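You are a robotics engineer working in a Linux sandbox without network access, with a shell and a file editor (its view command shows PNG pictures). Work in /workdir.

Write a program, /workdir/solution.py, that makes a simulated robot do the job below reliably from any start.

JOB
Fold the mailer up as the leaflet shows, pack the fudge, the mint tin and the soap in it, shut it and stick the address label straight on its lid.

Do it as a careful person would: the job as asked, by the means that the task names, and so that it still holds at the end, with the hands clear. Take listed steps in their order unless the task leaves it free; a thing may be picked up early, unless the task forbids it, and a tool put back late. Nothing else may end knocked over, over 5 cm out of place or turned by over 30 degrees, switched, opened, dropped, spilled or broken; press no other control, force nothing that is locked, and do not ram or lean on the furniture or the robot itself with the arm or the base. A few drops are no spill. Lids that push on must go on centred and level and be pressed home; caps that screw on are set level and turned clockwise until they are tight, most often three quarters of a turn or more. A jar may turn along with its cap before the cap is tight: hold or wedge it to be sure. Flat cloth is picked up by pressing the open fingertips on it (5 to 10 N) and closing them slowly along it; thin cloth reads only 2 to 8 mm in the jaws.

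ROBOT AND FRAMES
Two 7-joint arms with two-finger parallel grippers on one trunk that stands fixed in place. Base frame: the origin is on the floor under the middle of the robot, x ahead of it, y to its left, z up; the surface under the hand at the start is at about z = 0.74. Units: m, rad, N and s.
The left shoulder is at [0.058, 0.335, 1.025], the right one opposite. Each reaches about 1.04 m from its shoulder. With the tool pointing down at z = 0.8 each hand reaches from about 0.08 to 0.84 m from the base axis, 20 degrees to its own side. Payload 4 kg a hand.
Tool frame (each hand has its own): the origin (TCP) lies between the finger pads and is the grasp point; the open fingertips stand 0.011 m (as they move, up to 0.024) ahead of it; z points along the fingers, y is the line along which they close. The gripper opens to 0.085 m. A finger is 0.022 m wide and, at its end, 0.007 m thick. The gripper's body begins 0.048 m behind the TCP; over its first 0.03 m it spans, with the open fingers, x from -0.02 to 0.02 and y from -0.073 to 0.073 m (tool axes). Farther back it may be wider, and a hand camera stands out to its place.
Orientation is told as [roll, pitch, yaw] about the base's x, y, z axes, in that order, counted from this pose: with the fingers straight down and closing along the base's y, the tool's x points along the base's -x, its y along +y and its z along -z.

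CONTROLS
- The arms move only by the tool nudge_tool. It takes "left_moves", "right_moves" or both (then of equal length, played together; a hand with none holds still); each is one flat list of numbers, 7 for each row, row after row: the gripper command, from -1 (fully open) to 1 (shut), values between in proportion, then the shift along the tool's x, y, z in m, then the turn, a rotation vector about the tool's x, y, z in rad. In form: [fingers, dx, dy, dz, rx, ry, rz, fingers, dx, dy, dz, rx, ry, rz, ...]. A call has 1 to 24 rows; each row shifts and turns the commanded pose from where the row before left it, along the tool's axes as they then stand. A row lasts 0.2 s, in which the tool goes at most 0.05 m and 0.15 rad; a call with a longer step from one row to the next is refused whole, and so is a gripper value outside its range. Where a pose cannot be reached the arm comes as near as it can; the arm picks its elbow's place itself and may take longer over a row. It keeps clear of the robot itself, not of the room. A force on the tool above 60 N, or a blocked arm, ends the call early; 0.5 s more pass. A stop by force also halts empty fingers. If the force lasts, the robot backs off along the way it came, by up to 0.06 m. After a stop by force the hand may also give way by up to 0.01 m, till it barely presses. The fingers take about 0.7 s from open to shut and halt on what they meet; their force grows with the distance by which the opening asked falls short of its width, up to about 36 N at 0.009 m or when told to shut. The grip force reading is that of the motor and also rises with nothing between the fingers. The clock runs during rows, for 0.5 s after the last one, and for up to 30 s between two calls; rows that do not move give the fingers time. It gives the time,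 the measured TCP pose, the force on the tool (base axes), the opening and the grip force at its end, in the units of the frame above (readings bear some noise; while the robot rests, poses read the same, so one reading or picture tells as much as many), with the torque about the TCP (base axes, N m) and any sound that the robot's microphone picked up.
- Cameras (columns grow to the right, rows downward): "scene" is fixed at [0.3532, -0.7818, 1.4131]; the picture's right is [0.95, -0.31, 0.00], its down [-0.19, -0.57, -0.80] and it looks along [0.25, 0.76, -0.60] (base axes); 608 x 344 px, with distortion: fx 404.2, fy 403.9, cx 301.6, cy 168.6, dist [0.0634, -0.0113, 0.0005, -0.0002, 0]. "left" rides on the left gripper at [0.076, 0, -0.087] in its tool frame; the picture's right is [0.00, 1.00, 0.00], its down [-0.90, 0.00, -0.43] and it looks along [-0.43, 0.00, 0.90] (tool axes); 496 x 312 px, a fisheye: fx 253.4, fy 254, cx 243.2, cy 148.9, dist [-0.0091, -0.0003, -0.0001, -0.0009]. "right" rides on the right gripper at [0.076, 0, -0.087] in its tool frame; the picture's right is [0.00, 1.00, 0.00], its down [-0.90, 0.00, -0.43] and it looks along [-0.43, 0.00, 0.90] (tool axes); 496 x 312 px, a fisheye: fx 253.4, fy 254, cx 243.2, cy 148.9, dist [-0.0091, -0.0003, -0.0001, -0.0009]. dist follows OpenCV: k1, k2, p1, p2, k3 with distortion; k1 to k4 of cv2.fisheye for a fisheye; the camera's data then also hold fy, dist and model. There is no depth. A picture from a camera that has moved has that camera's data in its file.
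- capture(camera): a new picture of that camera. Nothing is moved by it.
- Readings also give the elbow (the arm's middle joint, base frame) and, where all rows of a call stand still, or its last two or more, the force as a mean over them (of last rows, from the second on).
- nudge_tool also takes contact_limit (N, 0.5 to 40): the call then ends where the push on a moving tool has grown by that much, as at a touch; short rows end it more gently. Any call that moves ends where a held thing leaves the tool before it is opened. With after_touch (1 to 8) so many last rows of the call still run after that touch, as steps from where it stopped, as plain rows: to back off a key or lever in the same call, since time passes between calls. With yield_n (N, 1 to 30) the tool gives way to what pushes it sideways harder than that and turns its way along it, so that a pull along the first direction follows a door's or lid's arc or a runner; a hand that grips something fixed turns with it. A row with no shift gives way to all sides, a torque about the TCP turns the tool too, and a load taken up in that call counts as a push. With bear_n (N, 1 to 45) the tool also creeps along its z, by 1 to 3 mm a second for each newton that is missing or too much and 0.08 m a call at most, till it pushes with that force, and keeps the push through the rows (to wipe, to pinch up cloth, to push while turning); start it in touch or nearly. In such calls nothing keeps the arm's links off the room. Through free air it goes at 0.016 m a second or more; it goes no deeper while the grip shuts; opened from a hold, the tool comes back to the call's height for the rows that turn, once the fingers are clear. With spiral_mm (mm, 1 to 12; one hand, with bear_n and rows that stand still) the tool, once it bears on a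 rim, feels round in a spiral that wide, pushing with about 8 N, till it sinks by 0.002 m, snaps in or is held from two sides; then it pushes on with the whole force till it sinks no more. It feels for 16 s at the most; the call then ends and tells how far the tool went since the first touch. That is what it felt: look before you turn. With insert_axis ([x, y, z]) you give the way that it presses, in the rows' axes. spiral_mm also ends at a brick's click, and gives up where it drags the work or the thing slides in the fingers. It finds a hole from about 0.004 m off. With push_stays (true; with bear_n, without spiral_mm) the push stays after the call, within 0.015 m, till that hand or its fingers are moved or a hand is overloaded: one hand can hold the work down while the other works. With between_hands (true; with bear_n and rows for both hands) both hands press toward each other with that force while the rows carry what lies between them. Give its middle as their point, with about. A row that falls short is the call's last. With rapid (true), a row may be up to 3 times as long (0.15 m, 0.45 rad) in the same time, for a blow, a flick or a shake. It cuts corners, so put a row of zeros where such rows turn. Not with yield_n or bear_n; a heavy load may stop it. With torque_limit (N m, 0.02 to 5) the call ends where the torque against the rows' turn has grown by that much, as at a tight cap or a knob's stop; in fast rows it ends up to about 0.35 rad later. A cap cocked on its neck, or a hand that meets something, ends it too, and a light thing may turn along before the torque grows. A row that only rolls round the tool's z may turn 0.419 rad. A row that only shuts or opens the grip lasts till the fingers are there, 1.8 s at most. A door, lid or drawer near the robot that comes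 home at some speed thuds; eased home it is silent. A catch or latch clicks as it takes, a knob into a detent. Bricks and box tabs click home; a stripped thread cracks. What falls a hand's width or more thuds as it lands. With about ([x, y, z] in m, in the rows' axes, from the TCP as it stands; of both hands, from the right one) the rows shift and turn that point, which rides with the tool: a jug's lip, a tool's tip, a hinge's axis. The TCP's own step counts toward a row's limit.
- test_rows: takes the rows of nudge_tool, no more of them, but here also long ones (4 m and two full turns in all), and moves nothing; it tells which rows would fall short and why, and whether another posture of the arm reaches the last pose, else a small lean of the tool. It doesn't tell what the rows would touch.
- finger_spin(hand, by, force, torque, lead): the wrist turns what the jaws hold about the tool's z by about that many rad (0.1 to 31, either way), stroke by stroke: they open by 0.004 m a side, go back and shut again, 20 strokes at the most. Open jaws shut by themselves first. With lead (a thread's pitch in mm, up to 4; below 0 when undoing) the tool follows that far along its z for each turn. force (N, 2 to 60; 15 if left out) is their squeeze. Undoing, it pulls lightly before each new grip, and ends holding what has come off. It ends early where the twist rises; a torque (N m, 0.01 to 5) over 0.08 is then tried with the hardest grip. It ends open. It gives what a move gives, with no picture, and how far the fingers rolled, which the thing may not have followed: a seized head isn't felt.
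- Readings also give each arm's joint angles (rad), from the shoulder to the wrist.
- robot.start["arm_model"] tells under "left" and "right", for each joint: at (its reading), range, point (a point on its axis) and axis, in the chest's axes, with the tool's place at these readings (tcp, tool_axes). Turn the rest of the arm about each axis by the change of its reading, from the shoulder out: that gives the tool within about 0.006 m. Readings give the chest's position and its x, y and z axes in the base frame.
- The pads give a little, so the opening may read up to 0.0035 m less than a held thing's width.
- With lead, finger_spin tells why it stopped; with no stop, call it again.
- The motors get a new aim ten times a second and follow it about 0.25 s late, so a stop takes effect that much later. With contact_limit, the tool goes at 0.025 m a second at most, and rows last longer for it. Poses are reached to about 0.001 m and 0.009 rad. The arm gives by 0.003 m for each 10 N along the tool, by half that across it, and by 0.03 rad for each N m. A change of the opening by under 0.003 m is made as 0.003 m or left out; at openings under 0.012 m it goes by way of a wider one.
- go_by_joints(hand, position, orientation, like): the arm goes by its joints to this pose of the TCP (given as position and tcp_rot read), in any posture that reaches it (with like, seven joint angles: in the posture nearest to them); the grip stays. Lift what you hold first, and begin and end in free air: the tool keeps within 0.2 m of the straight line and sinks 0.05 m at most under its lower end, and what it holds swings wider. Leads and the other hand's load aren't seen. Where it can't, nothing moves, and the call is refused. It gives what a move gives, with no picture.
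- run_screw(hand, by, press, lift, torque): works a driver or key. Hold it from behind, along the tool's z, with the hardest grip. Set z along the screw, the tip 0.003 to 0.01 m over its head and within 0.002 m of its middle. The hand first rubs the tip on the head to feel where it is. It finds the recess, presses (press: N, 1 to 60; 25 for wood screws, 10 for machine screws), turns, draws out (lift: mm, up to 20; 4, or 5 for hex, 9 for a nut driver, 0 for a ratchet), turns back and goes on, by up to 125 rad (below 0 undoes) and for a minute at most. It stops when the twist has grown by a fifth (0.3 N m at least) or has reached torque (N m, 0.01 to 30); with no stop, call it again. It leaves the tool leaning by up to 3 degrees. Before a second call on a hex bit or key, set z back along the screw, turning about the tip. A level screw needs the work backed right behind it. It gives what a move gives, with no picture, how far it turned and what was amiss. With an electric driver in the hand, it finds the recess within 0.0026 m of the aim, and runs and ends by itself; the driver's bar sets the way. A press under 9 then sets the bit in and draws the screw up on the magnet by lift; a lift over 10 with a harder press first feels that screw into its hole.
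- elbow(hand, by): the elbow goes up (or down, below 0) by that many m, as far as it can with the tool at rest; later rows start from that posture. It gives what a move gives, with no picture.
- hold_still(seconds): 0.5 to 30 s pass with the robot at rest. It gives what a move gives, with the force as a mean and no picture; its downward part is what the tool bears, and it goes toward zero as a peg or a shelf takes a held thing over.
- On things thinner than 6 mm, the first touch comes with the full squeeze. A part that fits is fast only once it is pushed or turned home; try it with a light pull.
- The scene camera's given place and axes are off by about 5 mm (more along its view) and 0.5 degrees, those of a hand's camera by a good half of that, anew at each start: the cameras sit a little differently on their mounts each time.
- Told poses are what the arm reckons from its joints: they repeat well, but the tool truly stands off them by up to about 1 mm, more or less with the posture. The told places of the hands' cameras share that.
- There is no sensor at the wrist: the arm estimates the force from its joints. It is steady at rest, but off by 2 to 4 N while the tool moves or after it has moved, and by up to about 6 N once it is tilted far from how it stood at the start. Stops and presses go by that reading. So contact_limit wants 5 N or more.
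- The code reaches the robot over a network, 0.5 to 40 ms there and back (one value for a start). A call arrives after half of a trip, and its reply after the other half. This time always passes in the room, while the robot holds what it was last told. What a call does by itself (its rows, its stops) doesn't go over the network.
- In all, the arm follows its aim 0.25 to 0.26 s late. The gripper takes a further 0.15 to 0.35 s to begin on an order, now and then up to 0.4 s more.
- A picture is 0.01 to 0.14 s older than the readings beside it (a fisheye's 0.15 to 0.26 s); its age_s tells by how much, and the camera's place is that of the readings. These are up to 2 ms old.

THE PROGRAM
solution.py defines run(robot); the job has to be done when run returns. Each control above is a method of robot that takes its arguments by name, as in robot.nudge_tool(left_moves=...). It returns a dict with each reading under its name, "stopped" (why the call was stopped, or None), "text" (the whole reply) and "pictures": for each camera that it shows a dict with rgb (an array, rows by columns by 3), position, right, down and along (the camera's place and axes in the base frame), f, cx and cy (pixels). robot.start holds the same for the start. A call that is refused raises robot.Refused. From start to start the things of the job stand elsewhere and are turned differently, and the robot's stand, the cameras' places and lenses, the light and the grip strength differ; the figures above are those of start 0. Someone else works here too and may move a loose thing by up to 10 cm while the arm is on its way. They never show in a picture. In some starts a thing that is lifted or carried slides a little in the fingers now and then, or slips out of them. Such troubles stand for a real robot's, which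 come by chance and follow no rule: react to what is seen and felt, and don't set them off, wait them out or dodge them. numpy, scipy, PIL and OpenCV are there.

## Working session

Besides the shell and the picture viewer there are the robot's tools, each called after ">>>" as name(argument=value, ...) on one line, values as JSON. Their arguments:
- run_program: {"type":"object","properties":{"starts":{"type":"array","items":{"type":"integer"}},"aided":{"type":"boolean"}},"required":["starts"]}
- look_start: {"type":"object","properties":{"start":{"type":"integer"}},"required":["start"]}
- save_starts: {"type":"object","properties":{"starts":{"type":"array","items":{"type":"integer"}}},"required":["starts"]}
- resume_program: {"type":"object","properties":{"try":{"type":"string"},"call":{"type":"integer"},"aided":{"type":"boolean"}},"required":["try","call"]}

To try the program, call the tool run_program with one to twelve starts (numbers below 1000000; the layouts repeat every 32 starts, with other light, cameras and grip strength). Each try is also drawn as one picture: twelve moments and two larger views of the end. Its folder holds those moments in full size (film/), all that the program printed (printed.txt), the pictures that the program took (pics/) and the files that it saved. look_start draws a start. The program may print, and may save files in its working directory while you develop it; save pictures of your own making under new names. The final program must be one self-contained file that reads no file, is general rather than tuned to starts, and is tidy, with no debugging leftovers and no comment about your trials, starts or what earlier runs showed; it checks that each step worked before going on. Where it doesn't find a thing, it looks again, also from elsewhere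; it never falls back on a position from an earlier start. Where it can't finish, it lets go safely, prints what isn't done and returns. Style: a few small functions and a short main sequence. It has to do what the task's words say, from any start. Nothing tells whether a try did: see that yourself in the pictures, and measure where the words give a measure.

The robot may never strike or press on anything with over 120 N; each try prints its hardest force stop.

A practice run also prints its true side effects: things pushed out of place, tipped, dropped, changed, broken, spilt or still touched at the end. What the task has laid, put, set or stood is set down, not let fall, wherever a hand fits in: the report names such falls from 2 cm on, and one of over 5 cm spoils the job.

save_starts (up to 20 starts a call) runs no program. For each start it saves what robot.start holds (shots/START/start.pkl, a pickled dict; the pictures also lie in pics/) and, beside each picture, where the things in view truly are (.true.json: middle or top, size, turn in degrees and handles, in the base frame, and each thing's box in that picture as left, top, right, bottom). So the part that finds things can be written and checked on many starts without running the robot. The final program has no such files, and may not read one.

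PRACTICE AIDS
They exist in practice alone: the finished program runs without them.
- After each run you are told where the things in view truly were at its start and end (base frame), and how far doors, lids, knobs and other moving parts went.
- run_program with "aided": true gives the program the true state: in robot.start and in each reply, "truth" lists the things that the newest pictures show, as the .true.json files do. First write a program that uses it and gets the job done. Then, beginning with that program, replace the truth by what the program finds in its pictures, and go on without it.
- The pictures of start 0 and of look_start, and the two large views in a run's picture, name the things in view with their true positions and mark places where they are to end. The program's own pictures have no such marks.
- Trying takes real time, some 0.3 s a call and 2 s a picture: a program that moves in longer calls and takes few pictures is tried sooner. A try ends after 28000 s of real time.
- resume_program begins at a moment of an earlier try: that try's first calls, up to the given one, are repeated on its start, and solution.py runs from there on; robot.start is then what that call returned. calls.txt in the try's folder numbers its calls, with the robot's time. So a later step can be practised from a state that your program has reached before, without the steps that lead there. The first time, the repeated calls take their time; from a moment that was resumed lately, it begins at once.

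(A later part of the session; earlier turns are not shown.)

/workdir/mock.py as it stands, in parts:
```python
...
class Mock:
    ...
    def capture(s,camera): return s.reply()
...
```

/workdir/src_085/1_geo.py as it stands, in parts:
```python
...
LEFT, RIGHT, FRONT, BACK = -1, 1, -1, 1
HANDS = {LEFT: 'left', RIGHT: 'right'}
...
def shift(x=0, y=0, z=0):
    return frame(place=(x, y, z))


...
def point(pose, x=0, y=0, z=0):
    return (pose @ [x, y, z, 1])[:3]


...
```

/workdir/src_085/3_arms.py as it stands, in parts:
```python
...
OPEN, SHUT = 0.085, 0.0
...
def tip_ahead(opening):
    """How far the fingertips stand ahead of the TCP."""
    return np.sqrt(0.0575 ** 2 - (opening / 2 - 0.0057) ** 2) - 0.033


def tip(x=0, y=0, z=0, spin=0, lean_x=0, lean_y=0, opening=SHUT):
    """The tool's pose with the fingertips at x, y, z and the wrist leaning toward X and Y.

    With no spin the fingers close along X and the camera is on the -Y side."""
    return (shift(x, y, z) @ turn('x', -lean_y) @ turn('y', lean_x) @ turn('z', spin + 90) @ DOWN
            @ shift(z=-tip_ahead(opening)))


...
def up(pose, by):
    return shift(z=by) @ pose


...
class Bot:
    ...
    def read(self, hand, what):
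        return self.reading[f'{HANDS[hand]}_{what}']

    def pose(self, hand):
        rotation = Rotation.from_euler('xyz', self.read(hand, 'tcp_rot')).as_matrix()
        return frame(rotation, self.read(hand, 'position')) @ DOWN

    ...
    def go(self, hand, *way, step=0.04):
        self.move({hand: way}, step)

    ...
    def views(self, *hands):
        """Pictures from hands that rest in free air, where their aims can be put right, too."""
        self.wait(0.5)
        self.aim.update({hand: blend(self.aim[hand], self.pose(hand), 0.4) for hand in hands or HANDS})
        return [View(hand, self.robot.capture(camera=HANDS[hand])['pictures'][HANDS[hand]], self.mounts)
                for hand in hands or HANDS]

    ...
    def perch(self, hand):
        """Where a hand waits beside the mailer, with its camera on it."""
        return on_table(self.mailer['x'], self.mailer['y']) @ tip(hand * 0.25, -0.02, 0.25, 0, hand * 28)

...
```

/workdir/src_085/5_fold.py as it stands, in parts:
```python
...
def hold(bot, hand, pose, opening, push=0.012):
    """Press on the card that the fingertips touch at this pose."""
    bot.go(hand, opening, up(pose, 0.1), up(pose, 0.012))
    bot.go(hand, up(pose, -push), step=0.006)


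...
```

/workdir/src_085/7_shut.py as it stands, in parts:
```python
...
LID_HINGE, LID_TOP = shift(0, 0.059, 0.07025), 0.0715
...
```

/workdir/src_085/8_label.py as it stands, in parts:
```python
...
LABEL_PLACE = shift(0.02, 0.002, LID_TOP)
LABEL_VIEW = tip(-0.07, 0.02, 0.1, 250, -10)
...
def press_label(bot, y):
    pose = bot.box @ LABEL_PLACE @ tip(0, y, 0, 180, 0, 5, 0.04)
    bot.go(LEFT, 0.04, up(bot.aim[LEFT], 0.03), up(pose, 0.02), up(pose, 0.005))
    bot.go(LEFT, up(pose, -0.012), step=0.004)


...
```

View /workdir/v/a.png

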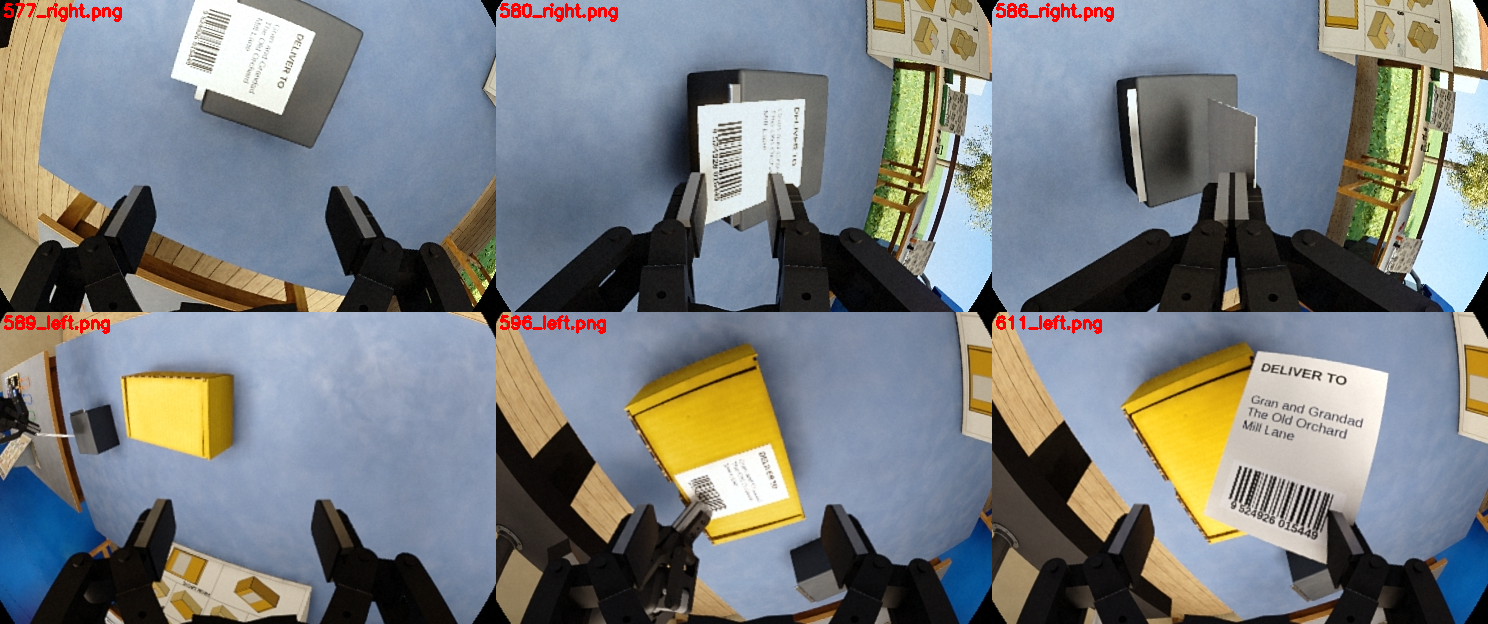

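```bash
cd /workdir && cat > solution.py <<'E'
import numpy as np
def run(robot):
    r = robot.start
    print(r['text'])
    for c in ('scene','left','right'):
        r = robot.capture(camera=c)
        for t in r.get('truth', []):
            if 'label' in t['name'] or t['name']=='mailer': print(c, t)
E
```

```text
(no output)
```

>>> resume_program(try="085_start409", call=547, aided=true)

```text
start 409: the program ran to its end; ended at 976 s after 3 calls; force stops 0; side effects: post label is still touched; post box lid is still touched; picture: runs/088_start409/film.png
truly, at the start (base frame, m): mailer middle [0.53, 0.167, 0.741], turned -140.0 degrees; fudge middle [0.514, 0.49, 0.748], turned -5.0 degrees; mailer inside top [0.532, 0.164, 0.743], turned -140.0 degrees; mint tin middle [0.672, 0.433, 0.748], turned -62.0 degrees; soap middle [0.423, 0.365, 0.748], turned -6.0 degrees; address label middle [0.577, -0.295, 0.816], turned -80.0 degrees; mailer right inner wall middle [0.37, 0.033, 0.741], turned to 0.0 degrees (shut 90.0, open 0.0); mailer right wall top middle [0.399, 0.057, 0.741], turned to -0.0 degrees (shut 90.0, open 0.0); mailer right outer wall middle [0.428, 0.081, 0.741], turned to -0.0 degrees (shut 90.0, open 0.0); mailer right back ear middle [0.496, 0.018, 0.741], turned to 0.0 degrees (shut 90.0, open 0.0); mailer right front ear middle [0.377, 0.159, 0.741], turned to -0.0 degrees (shut 90.0, open 0.0); mailer right lid wing middle [0.563, -0.048, 0.741], turned to 0.0 degrees (shut 90.0, open 0.0); mailer back wall middle [0.59, 0.095, 0.741], turned to -0.0 degrees (shut 90.0, open 0.0); mailer front wall middle [0.469, 0.238, 0.741], turned to 0.0 degrees (shut 90.0, open 0.0); mailer left front ear middle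 [0.563, 0.315, 0.741], turned to -0.0 degrees (shut 90.0, open 0.0); mailer lid middle [0.649, 0.025, 0.741], turned to -0.0 degrees (shut 90.0, open 0.0)
truly, at the end (base frame, m): address label middle [0.532, 0.002, 0.81], turned -90.0 degrees; mailer lid middle [0.535, 0.022, 0.808], turned to 91.5 degrees (shut 90.0, open 0.0); mailer back wall middle [0.593, 0.021, 0.776], turned to 90.8 degrees (shut 90.0, open 0.0); mailer right wall top middle [0.532, -0.073, 0.81], turned to 91.0 degrees (shut 90.0, open 0.0); mailer right lid wing middle [0.534, -0.064, 0.782], turned to 93.5 degrees (shut 90.0, open 0.0); mailer right inner wall middle [0.532, -0.069, 0.776], turned to 88.4 degrees (shut 90.0, open 0.0); mailer right outer wall middle [0.532, -0.077, 0.776], turned to 89.6 degrees (shut 90.0, open 0.0); mailer front wall middle [0.475, 0.023, 0.776], turned to 89.4 degrees (shut 90.0, open 0.0); mailer left wall top middle [0.536, 0.117, 0.811], turned to 83.5 degrees (shut 90.0, open 0.0); mailer left lid wing middle [0.538, 0.109, 0.782], turned to 89.2 degrees (shut 90.0, open 0.0); mailer left inner wall middle [0.536, 0.113, 0.777], turned to 95.9 degrees (shut 90.0, open 0.0); mailer left outer wall middle [0.536, 0.12, 0.776], turned to 89.6 degrees (shut 90.0, open 0.0); label feeder middle [0.61, -0.289, 0.777], turned -80.0 degrees; mailer leaflet middle [0.989, 0.106, 0.873], turned -84.0 degrees
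truly, parts that move: mailer right inner wall turns from 90 (shut) to 0 (open) degrees: 0 at the start, 0 to 154.7 on the way, 88.4 at the end; mailer right wall top turns from 90 (shut) to 0 (open) degrees: -0 at the start, -0 to 94.1 on the way, 91 at the end; mailer right outer wall turns from 90 (shut) to 0 (open) degrees: -0 at the start, -0 to 90.5 on the way, 89.6 at the end; mailer right back ear turns from 90 (shut) to 0 (open) degrees: 0 at the start, -5.2 to 151.8 on the way, 89.5 at the end; mailer right front ear turns from 90 (shut) to 0 (open) degrees: -0 at the start, -6.1 to 157.5 on the way, 89.7 at the end; mailer right lid wing turns from 90 (shut) to 0 (open) degrees: 0 at the start, 0 to 158 on the way, 93.5 at the end; mailer back wall turns from 90 (shut) to 0 (open) degrees: -0 at the start, -0 to 143.6 on the way, 90.8 at the end; mailer front wall turns from 90 (shut) to 0 (open) degrees: 0 at the start, 0 to 144.2 on the way, 89.4 at the end
time_s: 975.9
left_position: [0.5583, -0.0013, 0.8338]
left_tcp_rot: [0.004, -0.068, 3.122]
left_ft_force: [-1.5, 0.4, 16.1]
left_ft_torque: [0.02, 0.08, 0.09]
left_opening: 0.0384
left_grip_force: 3.1
left_joint angles: [0.347, 0.977, -0.501, 1.096, 0.393, 1.215, -0.792]
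left_elbow: [0.388, 0.218, 1.2629]
right_position: [0.5132, -0.24, 1.0101]
right_tcp_rot: [0.487, -0.002, -0.002]
right_ft_force: [2.6, -0.6, 0.2]
right_ft_torque: [0.13, 0.63, 0.21]
right_opening: 0.012
right_grip_force: 0.1
right_joint angles: [-0.845, 0.967, -1.59, 1.546, 0.592, 1.283, 2.473]
right_elbow: [0.2791, -0.5941, 1.269]
right joints allow a turn about the tool's z of: [6.283, -1.047]
chest position: [-0.0002, -0.0001, 1.0249]
chest axes: [[1.0, 0.0, 0.0004], [0.0, 1.0, 0.0], [-0.0004, 0.0, 1.0]]
scene {'name': 'mailer', 'centre': [0.534, 0.022, 0.741], 'size': [0.196, 0.118, 0.003], 'yaw': -91.0, 'tilt': 0, 'foot_top_z': [0.74, 0.743]}
scene {'name': 'address label', 'centre': [0.532, 0.002, 0.81], 'size': [0.076, 0.1, 0.0], 'yaw': -90.0, 'tilt': 2, 'foot_top_z': [0.808, 0.812]}
left {'name': 'mailer', 'centre': [0.534, 0.022, 0.741], 'size': [0.196, 0.118, 0.003], 'yaw': -91.0, 'tilt': 0, 'foot_top_z': [0.74, 0.743]}
left {'name': 'address label', 'centre': [0.532, 0.002, 0.81], 'size': [0.076, 0.1, 0.0], 'yaw': -90.0, 'tilt': 2, 'foot_top_z': [0.808, 0.812]}
right {'name': 'address label', 'centre': [0.532, 0.002, 0.81], 'size': [0.076, 0.1, 0.0], 'yaw': -90.0, 'tilt': 2, 'foot_top_z': [0.808, 0.812]}
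right {'name': 'label feeder', 'centre': [0.61, -0.289, 0.777], 'size': [0.12, 0.118, 0.075], 'yaw': -80.0, 'tilt': 0, 'foot_top_z': [0.74, 0.815]}
```

```bash
cd /workdir && cat > x1.py <<'E'


def STEPS():
    def show(bot, w):
        r = bot.reading
        log(w, bot.read(LEFT, 'position'), bot.read(LEFT, 'opening'), bot.read(LEFT, 'grip_force'), bot.read(LEFT, 'ft_force'), [(t['centre'], t['yaw'], t['tilt'], t['foot_top_z']) for t in r.get('truth', []) if t['name'] == 'address label'])
    def one(bot):
        np.set_printoptions(precision=4)
        bot.mailer = dict(x=0.534, y=0.022, yaw=-91)
        bot.opening = {LEFT: 0.04, RIGHT: 0.012}
        bot.aim[LEFT] = up(bot.box @ LABEL_PLACE @ tip(0, 0.02, 0, 180, 0, 5, 0.04), -0.012)
        play = bot.play
        def play2(rows):
            r = play(rows); show(bot, 'after'); return r
        bot.play = play2
        for y in (-0.01, -0.038, 0.038):
            press_label(bot, y)
        bot.go(LEFT, up(bot.aim[LEFT], 0.05), OPEN, bot.box @ LABEL_PLACE @ LABEL_VIEW)
        bot.views(LEFT)
        del bot.play
    return [one]
E
./mk2 x1.py
```

```text
1317 lines
```

>>> resume_program(try="085_start409", call=547, aided=true)

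```text
start 409: the program ran to its end; ended at 1001 s after 15 calls; force stops 0; side effects: none; picture: runs/089_start409/film.png
truly, at the start (base frame, m): mailer middle [0.53, 0.167, 0.741], turned -140.0 degrees; fudge middle [0.514, 0.49, 0.748], turned -5.0 degrees; mailer inside top [0.532, 0.164, 0.743], turned -140.0 degrees; mint tin middle [0.672, 0.433, 0.748], turned -62.0 degrees; soap middle [0.423, 0.365, 0.748], turned -6.0 degrees; address label middle [0.577, -0.295, 0.816], turned -80.0 degrees; mailer right inner wall middle [0.37, 0.033, 0.741], turned to 0.0 degrees (shut 90.0, open 0.0); mailer right wall top middle [0.399, 0.057, 0.741], turned to -0.0 degrees (shut 90.0, open 0.0); mailer right outer wall middle [0.428, 0.081, 0.741], turned to -0.0 degrees (shut 90.0, open 0.0); mailer right back ear middle [0.496, 0.018, 0.741], turned to 0.0 degrees (shut 90.0, open 0.0); mailer right front ear middle [0.377, 0.159, 0.741], turned to -0.0 degrees (shut 90.0, open 0.0); mailer right lid wing middle [0.563, -0.048, 0.741], turned to 0.0 degrees (shut 90.0, open 0.0); mailer back wall middle [0.59, 0.095, 0.741], turned to -0.0 degrees (shut 90.0, open 0.0); mailer front wall middle [0.469, 0.238, 0.741], turned to 0.0 degrees (shut 90.0, open 0.0); mailer left front ear middle [0.563, 0.315, 0.741], turned to -0.0 degrees (shut 90.0, open 0.0); mailer lid middle [0.649, 0.025, 0.741], turned to -0.0 degrees (shut 90.0, open 0.0)
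truly, at the end (base frame, m): address label middle [0.532, 0.002, 0.81], turned -90.0 degrees
truly, parts that move: mailer right inner wall turns from 90 (shut) to 0 (open) degrees: 0 at the start, 0 to 88.4 on the way, 88.4 at the end; mailer right wall top turns from 90 (shut) to 0 (open) degrees: -0 at the start, -0 to 91 on the way, 91 at the end; mailer right outer wall turns from 90 (shut) to 0 (open) degrees: -0 at the start, -0 to 89.6 on the way, 89.6 at the end; mailer right back ear turns from 90 (shut) to 0 (open) degrees: 0 at the start, 0 to 0 on the way, 0 at the end; mailer right front ear turns from 90 (shut) to 0 (open) degrees: -0 at the start, -0 to -0 on the way, -0 at the end; mailer right lid wing turns from 90 (shut) to 0 (open) degrees: 0 at the start, 0 to 93.5 on the way, 93.5 at the end; mailer back wall turns from 90 (shut) to 0 (open) degrees: -0 at the start, -0 to 91 on the way, 90.5 at the end; mailer front wall turns from 90 (shut) to 0 (open) degrees: 0 at the start, 0 to 89.4 on the way, 89.4 at the end
```

```bash
cd /workdir && cat runs/089_start409/log.txt
```

```text
   >> 1 play2:1240 stopped in row 4 (left hand): the held thing left the tool; the commanded pose is now the measured one
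after [0.5269, 0.0022, 0.8495] 0.04 0 [0.4, 2.9, 1.1] [([0.532, 0.002, 0.81], -90.0, 2, [0.808, 0.812])]
after [0.5275, 0.0017, 0.8391] 0.04 0.1 [-1.5, 0.4, -1.4] [([0.532, 0.002, 0.81], -90.0, 2, [0.808, 0.812])]
after [0.5282, 0.0018, 0.8327] 0.0413 4 [-5.1, 5.3, 16.8] [([0.532, 0.002, 0.81], -90.0, 2, [0.808, 0.812])]
after [0.4997, 0.0023, 0.8395] 0.04 0.1 [0.4, 0.7, 0.4] [([0.532, 0.002, 0.81], -90.0, 2, [0.808, 0.812])]
after [0.4995, 0.0019, 0.8318] 0.0408 3.5 [-4.9, 2.1, 15.2] [([0.532, 0.002, 0.81], -90.0, 2, [0.807, 0.812])]
after [0.5756, 0.0006, 0.8402] 0.04 0 [-0.5, 1.2, 0.3] [([0.532, 0.002, 0.81], -90.0, 2, [0.808, 0.812])]
after [0.5764, 0.0007, 0.8346] 0.0408 3.5 [-4.6, 4.4, 17.2] [([0.533, 0.002, 0.812], -90.0, 6, [0.806, 0.817])]
after [0.5574, 0.0764, 0.9354] 0.0852 0.1 [0.3, 1.0, -0.9] [([0.532, 0.002, 0.81], -90.0, 2, [0.808, 0.812])]
== one call 10 t990
== end call 15 t1001
real 25.97
```

```bash
cd /workdir; for r in 312 313; do tail -32 runs/084_start$r/moves.txt | cut -c1-150 | sed 's/ J[-0-9.,]*//g'; ls runs/084_start$r | tr '\n' ' '; done; cat e_label2.py | head -60
```

```text
542 lay_label:1128<stick_label:1153 t946 r:e-0,-0,0 F1,2,1 w0 g23 | (0.535, 0.025, -92.0, 0)
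543 lay_label:1129<stick_label:1153 t952 l:e0,-0,0 F1,2,0 w85 g0
544 lay_label:1129<stick_label:1153 t954 l:e1,-0,-0 F0,3,1 w85 g0
545 label_offset:1099<lay_label:1130 t955
   label off {x:0.5315 y:0.008136 z:-0.0043 yaw:-91.86 agreement:0.7826} [536.4   5.  811.5] 0.3233 [[0.532, 0.006, 0.81], -92.0, 2]
547 press_label:1143<stick_label:1158 t959 l:e0,-0,-0 F1,1,3 w40 g0
548 press_label:1144<stick_label:1158 t961 l:e1,-2,12 F-2,1,15 w40 g0 | (0.536, 0.025, -92.0, 0)
549 stick_label:1160<<genexpr>:886 t962 r:e-0,-0,0 F1,1,-1 w12 g0
550 stick_label:1161<<genexpr>:886 t964 r:e-1,0,0 F2,1,-1 w12 g0
551 stick_label:1162<<genexpr>:886 t968 r:e-0,-0,1 F-2,-1,1 w12 g0
552 press_label:1143<stick_label:1164 t970 l:e0,1,6 F1,1,3 w39 g0
   >> 552 press_label:1143 stopped in row 4 (left hand): the held thing left the tool; the commanded pose is now the measured one
553 press_label:1143<stick_label:1164 t970 l:e0,-0,1 F1,1,1 w40 g0
554 press_label:1144<stick_label:1164 t972 l:e0,-1,9 F-3,-0,15 w46 g2
555 press_label:1143<stick_label:1164 t974 l:e8,-1,15 F2,2,1 w40 g0
   >> 555 press_label:1143 stopped in row 3 (left hand): the held thing left the tool; the commanded pose is now the measured one
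556 press_label:1143<stick_label:1164 t974 l:e-0,-1,-1 F1,1,2 w40 g0
557 press_label:1144<stick_label:1164 t977 l:e0,-1,8 F-3,3,17 w46 g2
558 press_label:1143<stick_label:1164 t979 l:e-0,0,0 F1,1,1 w40 g0
559 press_label:1144<stick_label:1164 t980 l:e1,-0,12 F-4,3,19 w41 g4
560 stick_label:1165<<genexpr>:886 t984 l:e-0,1,0 F1,-1,1 w85 g0
561 label_offset:1099<stick_label:1166 t985
   label off {x:0.5339 y:0.007965 z:-0.0043 yaw:-92.75 agreement:1} [536.4   5.  811.5] -0.5747 [[0.533, 0.006, 0.81], -92.0, 2]
== stick_label() call 562 t985
== label_mailer call 562 t985
563 let_go:698<withdraw:1186 t986 l:e-1,0,-0 F1,-2,0 w85 g0
564 withdraw:1187<run:1203 t987 l:e-0,0,-0 F-0,-0,0 w85 g0
565 withdraw:1188<run:1203 t993 l:e-1,-0,0 F1,1,0 w85 g0
566 withdraw:1188<run:1203 t995 l:e-1,-0,-0 F1,0,1 w85 g0
567 withdraw:1188<run:1203 t996 r:e0,-1,1 F-0,-3,1 w12 g0
== end call 567 t996
real 1466
calls.txt film film.png log.txt moves.txt pics printed.txt shots2.pkl solution.py state115.pkl state128.pkl state141.pkl state162.pkl state175.pkl state208.pkl state225.pkl state235.pkl state245.pkl state263.pkl state271.pkl state296.pkl state303.pkl state321.pkl state329.pkl state357.pkl state364.pkl state393.pkl state422.pkl state451.pkl state467.pkl state474.pkl state493.pkl state499.pkl state519.pkl state562.pkl state567.pkl state63.pkl 535 look:464<stick_label:1152 t944 l:e0,0,-0 F3,-2,-1 w72 g0
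536 look:465<stick_label:1152 t946
  look 537 t946 (534,25,-91.4) q1.00 err -0.1,1.1,-0.4
538 lay_label:1127<stick_label:1153 t949 r:e1,1,-1 F1,-1,1 w0 g32
539 lay_label:1128<stick_label:1153 t952 r:e0,-0,-0 F2,0,4 w0 g32
540 lay_label:1129<stick_label:1153 t958 l:e-0,-1,-0 F3,-3,3 w85 g0
541 lay_label:1129<stick_label:1153 t961 l:e-0,0,0 F1,-1,-0 w85 g0
542 label_offset:1099<lay_label:1130 t962
   label off {x:0.5322 y:0.005309 z:-0.0043 yaw:-92.64 agreement:0.8913} [535.4   5.  811.5] -1.233 [[0.532, 0.005, 0.81], -91.0, 2]
544 press_label:1143<stick_label:1158 t965 l:e-0,-1,-1 F0,-2,1 w40 g0
545 press_label:1144<stick_label:1158 t967 l:e-0,-1,12 F-5,2,18 w41 g4
546 stick_label:1160<<genexpr>:886 t968 r:e0,-0,-0 F1,1,1 w12 g0 | (0.535, 0.024, -91.0, 0)
547 stick_label:1161<<genexpr>:886 t970 r:e-0,-0,-1 F2,1,1 w12 g0
548 stick_label:1162<<genexpr>:886 t975 r:e-0,1,-0 F-0,2,1 w12 g0
549 press_label:1143<stick_label:1164 t977 l:e-0,-1,-0 F0,-1,1 w40 g0
550 press_label:1144<stick_label:1164 t978 l:e0,-1,11 F-3,1,20 w41 g4
551 press_label:1143<stick_label:1164 t980 l:e-0,-0,0 F2,-3,-0 w40 g0
552 press_label:1144<stick_label:1164 t981 l:e0,-1,10 F-4,1,16 w41 g3
553 press_label:1143<stick_label:1164 t982 l:e1,-0,0 F3,-3,0 w40 g0
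554 press_label:1144<stick_label:1164 t984 l:e1,-1,13 F-2,2,20 w41 g4 | (0.535, 0.024, -91.0, 1)
555 stick_label:1165<<genexpr>:886 t988 l:e0,0,-0 F1,-2,1 w85 g0 | (0.535, 0.024, -91.0, 0)
556 label_offset:1099<stick_label:1166 t989
   label off {x:0.5335 y:0.004844 z:-0.0043 yaw:-92.67 agreement:1} [535.4   5.  811.5] -1.257 [[0.533, 0.005, 0.81], -91.0, 2]
== stick_label() call 557 t989
== label_mailer call 557 t989
558 let_go:698<withdraw:1186 t991 l:e0,-1,-1 F2,-2,-1 w85 g0
559 withdraw:1187<run:1203 t992 l:e-0,-0,0 F3,-1,2 w85 g0
560 withdraw:1188<run:1203 t997 l:e-1,-1,-0 F1,-2,2 w85 g0
561 withdraw:1188<run:1203 t999 l:e0,-1,-1 F2,-2,1 w85 g0
562 withdraw:1188<run:1203 t1002 r:e0,0,-1 F-0,2,0 w12 g0
== end call 562 t1002
real 1464
calls.txt film film.png log.txt moves.txt pics printed.txt shots2.pkl solution.py state112.pkl state125.pkl state138.pkl state159.pkl state172.pkl state204.pkl state221.pkl state231.pkl state241.pkl state259.pkl state267.pkl state292.pkl state299.pkl state317.pkl state325.pkl state353.pkl state360.pkl state389.pkl state419.pkl state448.pkl state464.pkl state471.pkl state490.pkl state496.pkl state516.pkl state557.pkl state562.pkl state84.pkl def lab(b):
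    t = b.seen.get('address label')
    if t: log('    ', np.round(pt(inv(BB), *t['centre']) * 1000), t['yaw'], t['tilt'], t['foot_top_z'])
BB = shift(0.519, 0.015, TABLE) @ turn('z', -95)
def run(robot):
    b = Bot(robot); B = BB; b.w['right'] = 0
    G = lambda y=0, z=0, lean=40: tip(B, 0.02, -0.034 + y, 0.0715 + z, -90, 0, -lean)
    P = lambda y, z, w=0.04: tip(B, 0.02, y, 0.0715 + z, 180, 0, 5, w=w)
    b.go('', left=[0.04, tip(B, -0.1, 0, 0.2, 0), tip(B, -0.2, 0, 0.2, 90), tip(B, -0.2, 0.03, 0.15, 180)])
    b.go('over', right=[G(0.05, 0.12)]); lab(b)
    A = lambda a, lean: G(0.087 - 0.087 * np.cos(rad(a)), 0.087 * np.sin(rad(a)), lean)
    b.go('laid', right=[A(a, lean) for a, lean in ((65, 40), (50, 45), (35, 50), (20, 50), (7, 50))], step=0.01); lab(b)
    b.go('', left=[P(0.02, 0.04), P(0.02, 0.008)])
    for z in (0, -0.004, -0.008, -0.012): b.go(f'p{z}', left=[P(0.02, z)]); lab(b)
    b.snap('right'); b.snap('left')
    b.go('open', right=[0.012, A(7, 50) @ shift(y=0.006)]); b.snap('right'); lab(b)
    b.go('away', right=[G(-0.03, 0.025, 50) @ shift(y=0.006)], step=0.005); b.snap('right'); lab(b)
    b.go('away', right=[G(-0.05, 0.08, 40), tip(B, 0.15, -0.08, 0.12, -45, 30, -20), tip(B, 0.13, -0.03, 0.09, 0, 75)]); b.snap('right'); lab(b)
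    b.go('', left=[P(0.02, 0.02)]); b.snap('right'); lab(b)
    for y in (-0.01, -0.036):
        b.go('', left=[P(y, 0.025), P(y, 0.005)]); b.go('p', step=0.005, left=[P(y, -0.012)]); lab(b); b.go('', left=[P(y, 0.025)])
    b.go('', left=[P(0, 0.1)]); wait(b, 3); b.snap('right'); b.snap('left'); lab(b)
    b.dump()
```

```bash
cd /workdir && cat > peek.py <<'E'
import numpy as np
def run(robot):
    r = robot.start
    print('\n'.join(l for l in r['text'].split('\n') if not l.startswith(('right','chest'))))
    for c in ('scene','left','right'):
        r = robot.capture(camera=c)
        for t in r.get('truth', []):
            if 'address' in t['name'] and c=='left': print(c, t)
E
cp peek.py solution.py
```

```text
(no output)
```

>>> resume_program(try="085_start409", call=552, aided=true)

```text
start 409: the program ran to its end; ended at 982 s after 3 calls; force stops 0; side effects: post label is still touched; post box lid is still touched; picture: runs/090_start409/film.png
truly, at the start (base frame, m): mailer middle [0.53, 0.167, 0.741], turned -140.0 degrees; fudge middle [0.514, 0.49, 0.748], turned -5.0 degrees; mailer inside top [0.532, 0.164, 0.743], turned -140.0 degrees; mint tin middle [0.672, 0.433, 0.748], turned -62.0 degrees; soap middle [0.423, 0.365, 0.748], turned -6.0 degrees; address label middle [0.577, -0.295, 0.816], turned -80.0 degrees; mailer right inner wall middle [0.37, 0.033, 0.741], turned to 0.0 degrees (shut 90.0, open 0.0); mailer right wall top middle [0.399, 0.057, 0.741], turned to -0.0 degrees (shut 90.0, open 0.0); mailer right outer wall middle [0.428, 0.081, 0.741], turned to -0.0 degrees (shut 90.0, open 0.0); mailer right back ear middle [0.496, 0.018, 0.741], turned to 0.0 degrees (shut 90.0, open 0.0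); mailer right front ear middle [0.377, 0.159, 0.741], turned to -0.0 degrees (shut 90.0, open 0.0); mailer right lid wing middle [0.563, -0.048, 0.741], turned to 0.0 degrees (shut 90.0, open 0.0); mailer back wall middle [0.59, 0.095, 0.741], turned to -0.0 degrees (shut 90.0, open 0.0); mailer front wall middle [0.469, 0.238, 0.741], turned to 0.0 degrees (shut 90.0, open 0.0); mailer left front ear middle [0.563, 0.315, 0.741], turned to -0.0 degrees (shut 90.0, open 0.0); mailer lid middle [0.649, 0.025, 0.741], turned to -0.0 degrees (shut 90.0, open 0.0)
truly, at the end (base frame, m): address label middle [0.532, 0.002, 0.81], turned -90.0 degrees; mailer lid middle [0.535, 0.022, 0.808], turned to 91.5 degrees (shut 90.0, open 0.0); mailer tuck flap middle [0.478, 0.023, 0.775], turned to 88.1 degrees (shut 90.0, open 0.0); mailer front wall middle [0.475, 0.023, 0.776], turned to 89.4 degrees (shut 90.0, open 0.0); mailer right wall top middle [0.532, -0.073, 0.81], turned to 91.0 degrees (shut 90.0, open 0.0); mailer right lid wing middle [0.534, -0.064, 0.782], turned to 93.5 degrees (shut 90.0, open 0.0); mailer right inner wall middle [0.532, -0.069, 0.776], turned to 88.4 degrees (shut 90.0, open 0.0); mailer right outer wall middle [0.532, -0.077, 0.776], turned to 89.6 degrees (shut 90.0, open 0.0); mailer back wall middle [0.593, 0.021, 0.776], turned to 90.8 degrees (shut 90.0, open 0.0); mailer left wall top middle [0.536, 0.117, 0.811], turned to 83.5 degrees (shut 90.0, open 0.0); mailer left lid wing middle [0.538, 0.109, 0.782], turned to 89.2 degrees (shut 90.0, open 0.0); mailer left inner wall middle [0.536, 0.113, 0.777], turned to 95.9 degrees (shut 90.0, open 0.0); mailer left outer wall middle [0.536, 0.12, 0.776], turned to 89.6 degrees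 (shut 90.0, open 0.0); label feeder middle [0.61, -0.289, 0.777], turned -80.0 degrees
truly, parts that move: mailer right inner wall turns from 90 (shut) to 0 (open) degrees: 0 at the start, 0 to 88.4 on the way, 88.4 at the end; mailer right wall top turns from 90 (shut) to 0 (open) degrees: -0 at the start, -0 to 91 on the way, 91 at the end; mailer right outer wall turns from 90 (shut) to 0 (open) degrees: -0 at the start, -0 to 89.6 on the way, 89.6 at the end; mailer right back ear turns from 90 (shut) to 0 (open) degrees: 0 at the start, 0 to 0 on the way, 0 at the end; mailer right front ear turns from 90 (shut) to 0 (open) degrees: -0 at the start, -0 to -0 on the way, -0 at the end; mailer right lid wing turns from 90 (shut) to 0 (open) degrees: 0 at the start, 0 to 93.5 on the way, 93.5 at the end; mailer back wall turns from 90 (shut) to 0 (open) degrees: -0 at the start, -0 to 91 on the way, 90.8 at the end; mailer front wall turns from 90 (shut) to 0 (open) degrees: 0 at the start, 0 to 89.4 on the way, 89.4 at the end
time_s: 982.1
left_position: [0.4991, 0.0011, 0.8316]
left_tcp_rot: [0.0, -0.082, 3.124]
left_ft_force: [-5.6, 2.4, 16.3]
left_ft_torque: [0.33, -0.02, 0.03]
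left_opening: 0.0408
left_grip_force: 3.4
left_joint angles: [0.365, 0.88, -0.487, 1.321, 0.358, 1.098, -0.864]
left_elbow: [0.363, 0.221, 1.2949]
left joints allow a turn about the tool's z of: [4.363, -3.142]
left {'name': 'address label', 'centre': [0.532, 0.002, 0.81], 'size': [0.076, 0.1, 0.0], 'yaw': -90.0, 'tilt': 2, 'foot_top_z': [0.807, 0.812]}
```

```bash
cd /workdir && python3 - <<'E'
import cv2,glob,numpy as np
I=[]
for r in ('088','090'):
    F=sorted(glob.glob(f'runs/{r}_start409/pics/*.png'))[-2:]
    print(F)
    a,b=[cv2.imread(f) for f in F]
    I.append(np.hstack([cv2.resize(a,None,fx=1.6,fy=1.6,interpolation=cv2.INTER_CUBIC),cv2.resize(b[20:176,150:398],(794,499),interpolation=cv2.INTER_CUBIC)]))
cv2.imwrite('v/a.png',np.vstack(I))
E
```

```text
['runs/088_start409/pics/604_left.png', 'runs/088_start409/pics/605_right.png']
['runs/090_start409/pics/611_left.png', 'runs/090_start409/pics/612_right.png']
```

View /workdir/v/a.png

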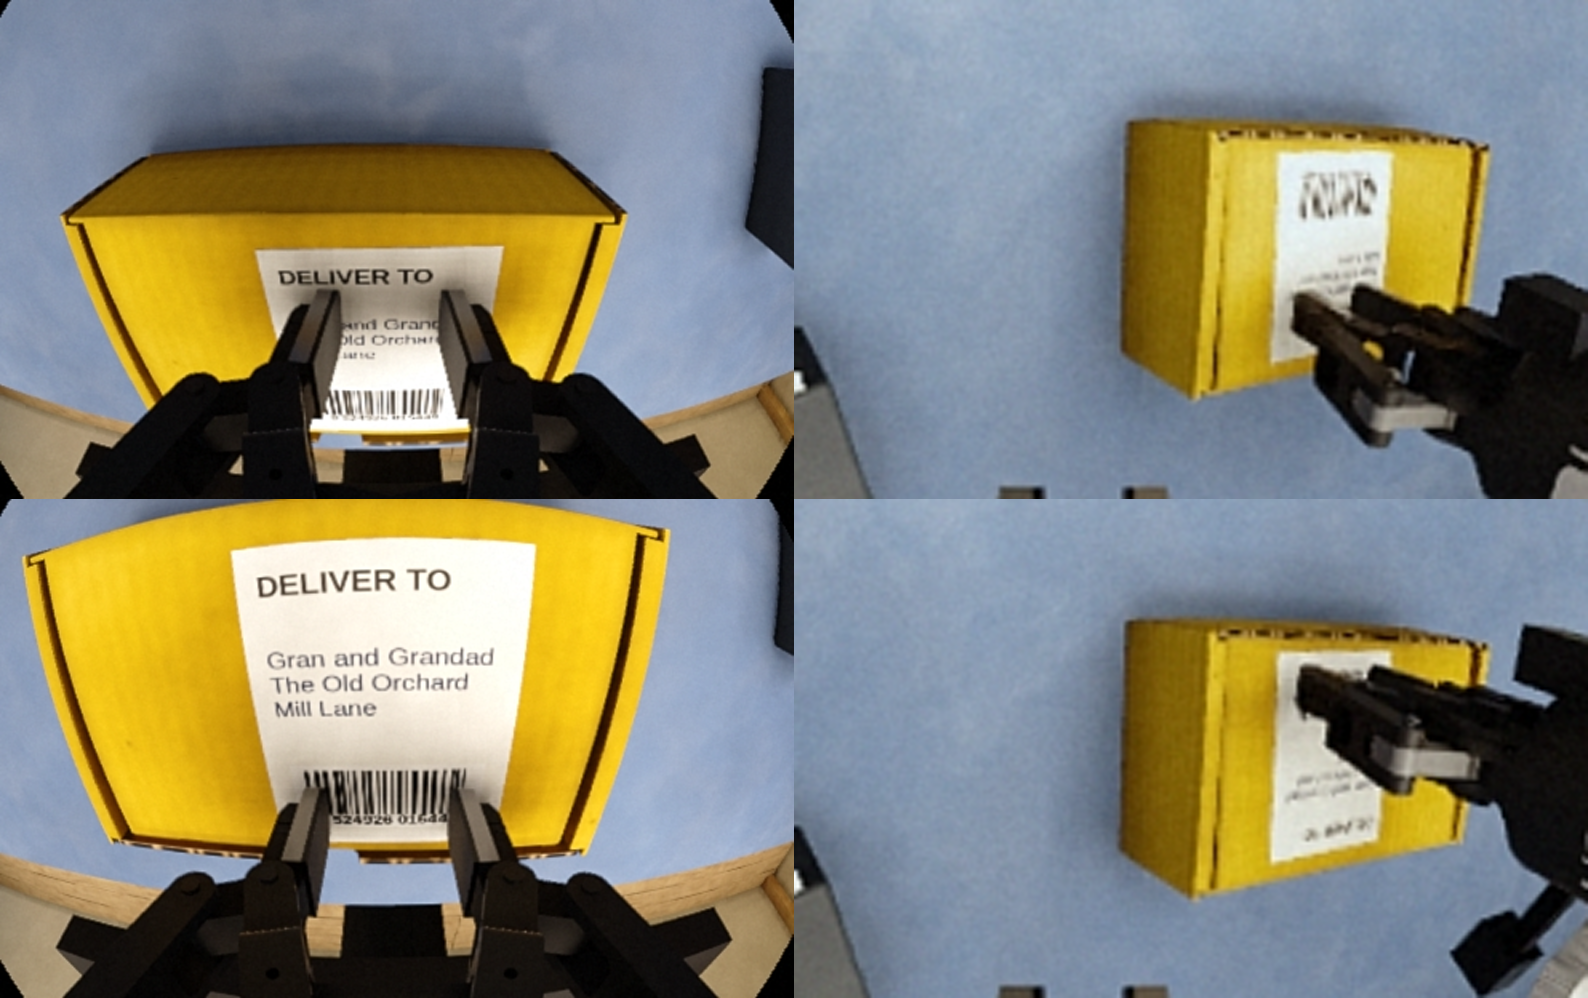

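>>> resume_program(try="085_start409", call=554, aided=true)

```text
start 409: the program ran to its end; ended at 985 s after 3 calls; force stops 0; side effects: post label is still touched; post box lid is still touched; picture: runs/091_start409/film.png
truly, at the start (base frame, m): mailer middle [0.53, 0.167, 0.741], turned -140.0 degrees; fudge middle [0.514, 0.49, 0.748], turned -5.0 degrees; mailer inside top [0.532, 0.164, 0.743], turned -140.0 degrees; mint tin middle [0.672, 0.433, 0.748], turned -62.0 degrees; soap middle [0.423, 0.365, 0.748], turned -6.0 degrees; address label middle [0.577, -0.295, 0.816], turned -80.0 degrees; mailer right inner wall middle [0.37, 0.033, 0.741], turned to 0.0 degrees (shut 90.0, open 0.0); mailer right wall top middle [0.399, 0.057, 0.741], turned to -0.0 degrees (shut 90.0, open 0.0); mailer right outer wall middle [0.428, 0.081, 0.741], turned to -0.0 degrees (shut 90.0, open 0.0); mailer right back ear middle [0.496, 0.018, 0.741], turned to 0.0 degrees (shut 90.0, open 0.0); mailer right front ear middle [0.377, 0.159, 0.741], turned to -0.0 degrees (shut 90.0, open 0.0); mailer right lid wing middle [0.563, -0.048, 0.741], turned to 0.0 degrees (shut 90.0, open 0.0); mailer back wall middle [0.59, 0.095, 0.741], turned to -0.0 degrees (shut 90.0, open 0.0); mailer front wall middle [0.469, 0.238, 0.741], turned to 0.0 degrees (shut 90.0, open 0.0); mailer left front ear middle [0.563, 0.315, 0.741], turned to -0.0 degrees (shut 90.0, open 0.0); mailer lid middle [0.649, 0.025, 0.741], turned to -0.0 degrees (shut 90.0, open 0.0)
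truly, at the end (base frame, m): address label middle [0.606, 0.0, 0.802], turned -91.0 degrees; mailer lid middle [0.536, 0.022, 0.809], turned to 91.5 degrees (shut 90.0, open 0.0); mailer back wall middle [0.593, 0.021, 0.776], turned to 90.3 degrees (shut 90.0, open 0.0); mailer right wall top middle [0.533, -0.073, 0.811], turned to 91.0 degrees (shut 90.0, open 0.0); mailer right lid wing middle [0.535, -0.064, 0.783], turned to 93.5 degrees (shut 90.0, open 0.0); mailer right inner wall middle [0.533, -0.07, 0.777], turned to 88.4 degrees (shut 90.0, open 0.0); mailer right outer wall middle [0.533, -0.077, 0.776], turned to 89.6 degrees (shut 90.0, open 0.0); mailer tuck flap middle [0.479, 0.023, 0.776], turned to 88.1 degrees (shut 90.0, open 0.0); mailer front wall middle [0.475, 0.023, 0.776], turned to 89.4 degrees (shut 90.0, open 0.0); mailer left wall top middle [0.537, 0.117, 0.811], turned to 83.5 degrees (shut 90.0, open 0.0); mailer left lid wing middle [0.538, 0.109, 0.783], turned to 89.2 degrees (shut 90.0, open 0.0); mailer left inner wall middle [0.536, 0.113, 0.778], turned to 95.9 degrees (shut 90.0, open 0.0); mailer left outer wall middle [0.536, 0.12, 0.776], turned to 89.6 degrees (shut 90.0, open 0.0); label feeder middle [0.61, -0.289, 0.777], turned -80.0 degrees; mailer leaflet middle [0.989, 0.106, 0.873], turned -84.0 degrees
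truly, parts that move: mailer right inner wall turns from 90 (shut) to 0 (open) degrees: 0 at the start, 0 to 88.4 on the way, 88.4 at the end; mailer right wall top turns from 90 (shut) to 0 (open) degrees: -0 at the start, -0 to 91 on the way, 91 at the end; mailer right outer wall turns from 90 (shut) to 0 (open) degrees: -0 at the start, -0 to 89.6 on the way, 89.6 at the end; mailer right back ear turns from 90 (shut) to 0 (open) degrees: 0 at the start, 0 to 0 on the way, 0 at the end; mailer right front ear turns from 90 (shut) to 0 (open) degrees: -0 at the start, -0 to -0 on the way, -0 at the end; mailer right lid wing turns from 90 (shut) to 0 (open) degrees: 0 at the start, 0 to 93.5 on the way, 93.5 at the end; mailer back wall turns from 90 (shut) to 0 (open) degrees: -0 at the start, -0 to 90.8 on the way, 90.3 at the end; mailer front wall turns from 90 (shut) to 0 (open) degrees: 0 at the start, 0 to 89.4 on the way, 89.4 at the end
time_s: 985.1
left_position: [0.5763, -0.0001, 0.8347]
left_tcp_rot: [0.0, -0.077, 3.124]
left_ft_force: [-4.8, 4.4, 19.5]
left_ft_torque: [0.06, -0.07, -0.03]
left_opening: 0.0408
left_grip_force: 3.8
left_joint angles: [0.354, 1.012, -0.48, 1.002, 0.375, 1.271, -0.747]
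left_elbow: [0.395, 0.212, 1.2499]
left joints allow a turn about the tool's z of: [4.189, -2.793]
left {'name': 'address label', 'centre': [0.606, 0.0, 0.802], 'size': [0.076, 0.1, 0.0], 'yaw': -91.0, 'tilt': 38, 'foot_top_z': [0.771, 0.833]}
```

```bash
cd /workdir && cat > pk.py <<'E'
import cv2,glob,numpy as np,sys
I=[]
for r in sys.argv[1:]:
    F=sorted(glob.glob(f'runs/{r}_start*/pics/*.png'))[-2:]
    a,b=[cv2.imread(f) for f in F]
    I.append(np.hstack([cv2.resize(a,None,fx=1.6,fy=1.6,interpolation=cv2.INTER_CUBIC),cv2.resize(b[20:176,150:398],(794,499),interpolation=cv2.INTER_CUBIC)]))
cv2.imwrite('v/a.png',np.vstack(I))
E
python3 pk.py 091
```

```text
(no output)
```

View /workdir/v/a.png

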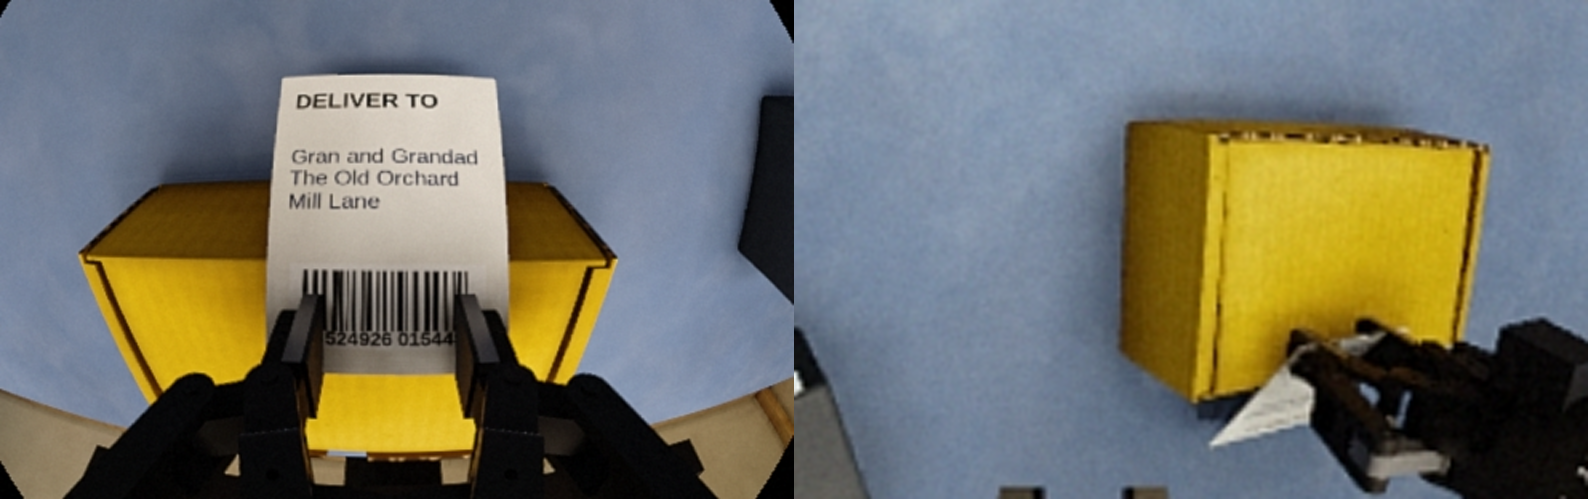

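```bash
cd /workdir; grep -l -i tug runs/*/solution.py runs/*/log.txt *.py | head; f=$(grep -l -i tug runs/*/solution.py | tail -1); grep -n -i -B14 -A14 tug $f | cut -c1-220 | head -70; cat $(dirname $f)/log.txt | tail -30 | cut -c1-200
```

```text
runs/060_start64/solution.py
runs/061_start64/solution.py
runs/061_start64/log.txt
1149-def run(robot):
1150-    bot = Bot(robot)
1151-    steps = [lay_out, fold_tray, pack_goods, shut_mailer, label_mailer]
1152-    steps = globals().get('STEPS', lambda: steps)()  # DEV
1153-    try:
1154-        while steps:
1155-            steps[0](bot)
1156-            mark(steps[0].__name__)  # DEV
1157-            del steps[0]
1158-    except (Failed, robot.Refused) as why:
1159-        log('FAILED', *[f'{f.name}:{f.lineno}' for f in traceback.extract_tb(sys.exc_info()[2])], why)  # DEV
1160-        print(f'Stopped: {why}. Not done:', ', '.join(step.__name__.replace('_', ' ') for step in steps))
1161-    withdraw(bot)
1162-ASKEW = shift(-0.01, 0) @ turn('z', 8)
1163:def tug(bot):
1164-    clamp_top = bot.box @ tip(-0.07, 0, LID_TOP, 0, -25, 0, 0)
1165-    hold(bot, LEFT, clamp_top, SHUT, 0.015)
1166-    p = bot.box @ LABEL_PLACE @ tip(0.02, 0.02, 0.001, 0, 15)
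1167-    bot.go(RIGHT, SHUT, up(p, 0.05), up(p, 0.005))
1168-    bot.go(RIGHT, up(p, -0.002), step=0.003)
1169-    bot.go(RIGHT, shift(y=0.02) @ up(p, -0.002), step=0.005)
1170-    bot.go(RIGHT, up(bot.aim[RIGHT], 0.05), bot.perch(RIGHT))
1171-    bot.go(LEFT, up(bot.aim[LEFT], 0.1), OPEN, bot.box @ LABEL_PLACE @ LABEL_VIEW)
1172-    label_offset(bot, LEFT, bot.box @ LABEL_PLACE)
1173:def STEPS(): return [label_mailer, tug]
1174-
1175-RESUME = [b'\x80\x04\x95<\x07\x00\x00\x00\x00\x00\x00}\x94(\x8c\x05heard\x94\x8c\x13heard: click, click\x94\x8c\x03aim\x94}\x94(J\xff\xff\xff\xff\x8c\x16numpy._core.multiarray\x94\x8c\x0c_reconstruct\x94\x93\x94\x8c
1176-
1177-# ======================================================== DEV
1178-import sys, time, pickle, traceback
1179-np.set_printoptions(precision=1, suppress=True, linewidth=200)
1180-LOG = open('log.txt', 'w'); MOV = open('moves.txt', 'w'); SHOTS = []; TR = {}; SEEN = {}; CALLS = [0]
1181-def short(v):
1182-    if isinstance(v, dict): return '{' + ' '.join(f'{k}:{short(x)}' for k, x in v.items()) + '}'
1183-    return f'{v:.4g}' if isinstance(v, float) else str(v)
1184-def log(*a):
1185-    for f in (LOG, MOV): print(*map(short, a), file=f, flush=True)
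1186-KEY = {'front wall': ('wall', -1), 'back wall': ('wall', 1), 'lid': ('lid',), 'tuck flap': ('flap',)}
1187-for _s, _n in HANDS.items():
   label {x:0.684 y:-0.4224 yaw:-108.6 agreement:0.9796} {name:address label centre:[0.684, -0.423, 0.816] size:[0.076, 0.1, 0.0] yaw:-108 tilt:0 foot_top_z:[0.815, 0.816]}
   label off {x:0.6831 y:-0.4211 z:-2.776e-17 yaw:-108.3 agreement:0.9022} [ 684.  -422.4  815.8] 0.2859 [[0.684, -0.423, 0.816], -108.0, 0]
   label off {x:0.7028 y:-0.4604 z:-2.776e-17 yaw:-95.83 agreement:0.1196} [ 684.  -422.4  815.8] 12.65 [[0.695, -0.427, 0.898], -108.0, 68]
  look 531 t920 (536,22,-91.1) q1.00
   label off {x:0.522 y:0.0111 z:-0.0043 yaw:-83.01 agreement:0.5326} [537.6   2.4 811.5] 8.06 [[0.534, 0.013, 0.811], -83.0, 1]
   label off {x:0.5518 y:0.00185 z:-0.0043 yaw:-90.9 agreement:0.8804} [537.6   2.4 811.5] 0.1946 [[0.55, 0.002, 0.811], -91.0, 0]
   label off {x:0.5255 y:0.003656 z:-0.0043 yaw:-92.17 agreement:0.7174} [537.6   2.4 811.5] -1.075 [[0.536, 0.003, 0.811], -91.0, 0]
   >> 561 press_label:1101 stopped in row 4 (left hand): the held thing left the tool; the commanded pose is now the measured one
   >> 564 press_label:1101 stopped in row 4 (left hand): the held thing left the tool; the commanded pose is now the measured one
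   >> 567 press_label:1101 stopped in row 4 (left hand): the held thing left the tool; the commanded pose is now the measured one
   label off {x:0.5396 y:0.002755 z:-0.0043 yaw:-92.55 agreement:1} [537.6   2.4 811.5] -1.45 [[0.538, 0.002, 0.811], -91.0, 2]
== stick_label() call 572 t1022
== label_mailer call 572 t1022
   label off {x:0.5396 y:0.00348 z:-0.0043 yaw:-93.19 agreement:0.989} [537.6   2.4 811.5] -2.094 [[0.538, 0.002, 0.81], -91.0, 2]
== tug call 583 t1054
== end call 588 t1067
real 251.1
```

```bash
cd /workdir && cat > xl.py <<'E'


def show(bot, w):
    log(w, *[f"{HANDS[h][0]} {np.round(point(inv(bot.box @ LABEL_PLACE) @ bot.pose(h), z=tip_ahead(bot.read(h, 'opening'))) * 1000, 1)} w{bot.read(h, 'opening') * 1000:.0f} F{bot.read(h, 'ft_force')}" for h in HANDS if point(bot.pose(h))[2] < 0.9], [(t['centre'], t['yaw'], t['tilt'], t['foot_top_z']) for t in bot.reading.get('truth', []) if t['name'] == 'address label'])
def tug(bot, y=0.0, push=0.002, by=0.012):
    log('tug', y, push)
    bot.go(LEFT, up(bot.aim[LEFT], 0.06))
    hold(bot, LEFT, bot.box @ tip(-0.07, 0, LID_TOP, 180, -25, 0, 0), SHUT, 0.015)
    p = bot.box @ LABEL_PLACE @ tip(0.02, y, 0, 0, 15)
    bot.go(RIGHT, SHUT, up(p, 0.05), up(p, 0.005)); show(bot, ' before')
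    bot.go(RIGHT, up(p, -push), step=0.003); show(bot, ' on')
    bot.go(RIGHT, shift(y=by) @ up(p, -push), step=0.005); show(bot, ' tugged')
    bot.go(RIGHT, up(bot.aim[RIGHT], 0.05), bot.perch(RIGHT))
    bot.go(LEFT, up(bot.aim[LEFT], 0.06)); show(bot, ' after')
E
cat > x1.py <<'E'
def STEPS():
    def one(bot):
        bot.mailer = dict(x=0.534, y=0.022, yaw=-91)
        bot.opening = {LEFT: 0.04, RIGHT: 0.012}
        bot.aim[LEFT] = up(bot.pose(LEFT), -0.011)
        tug(bot, 0, 0.002)
        tug(bot, 0, 0.005, -0.012)
        bot.views(RIGHT)
    return [one]
E
./mk2 xl.py x1.py
```

```text
1319 lines
```

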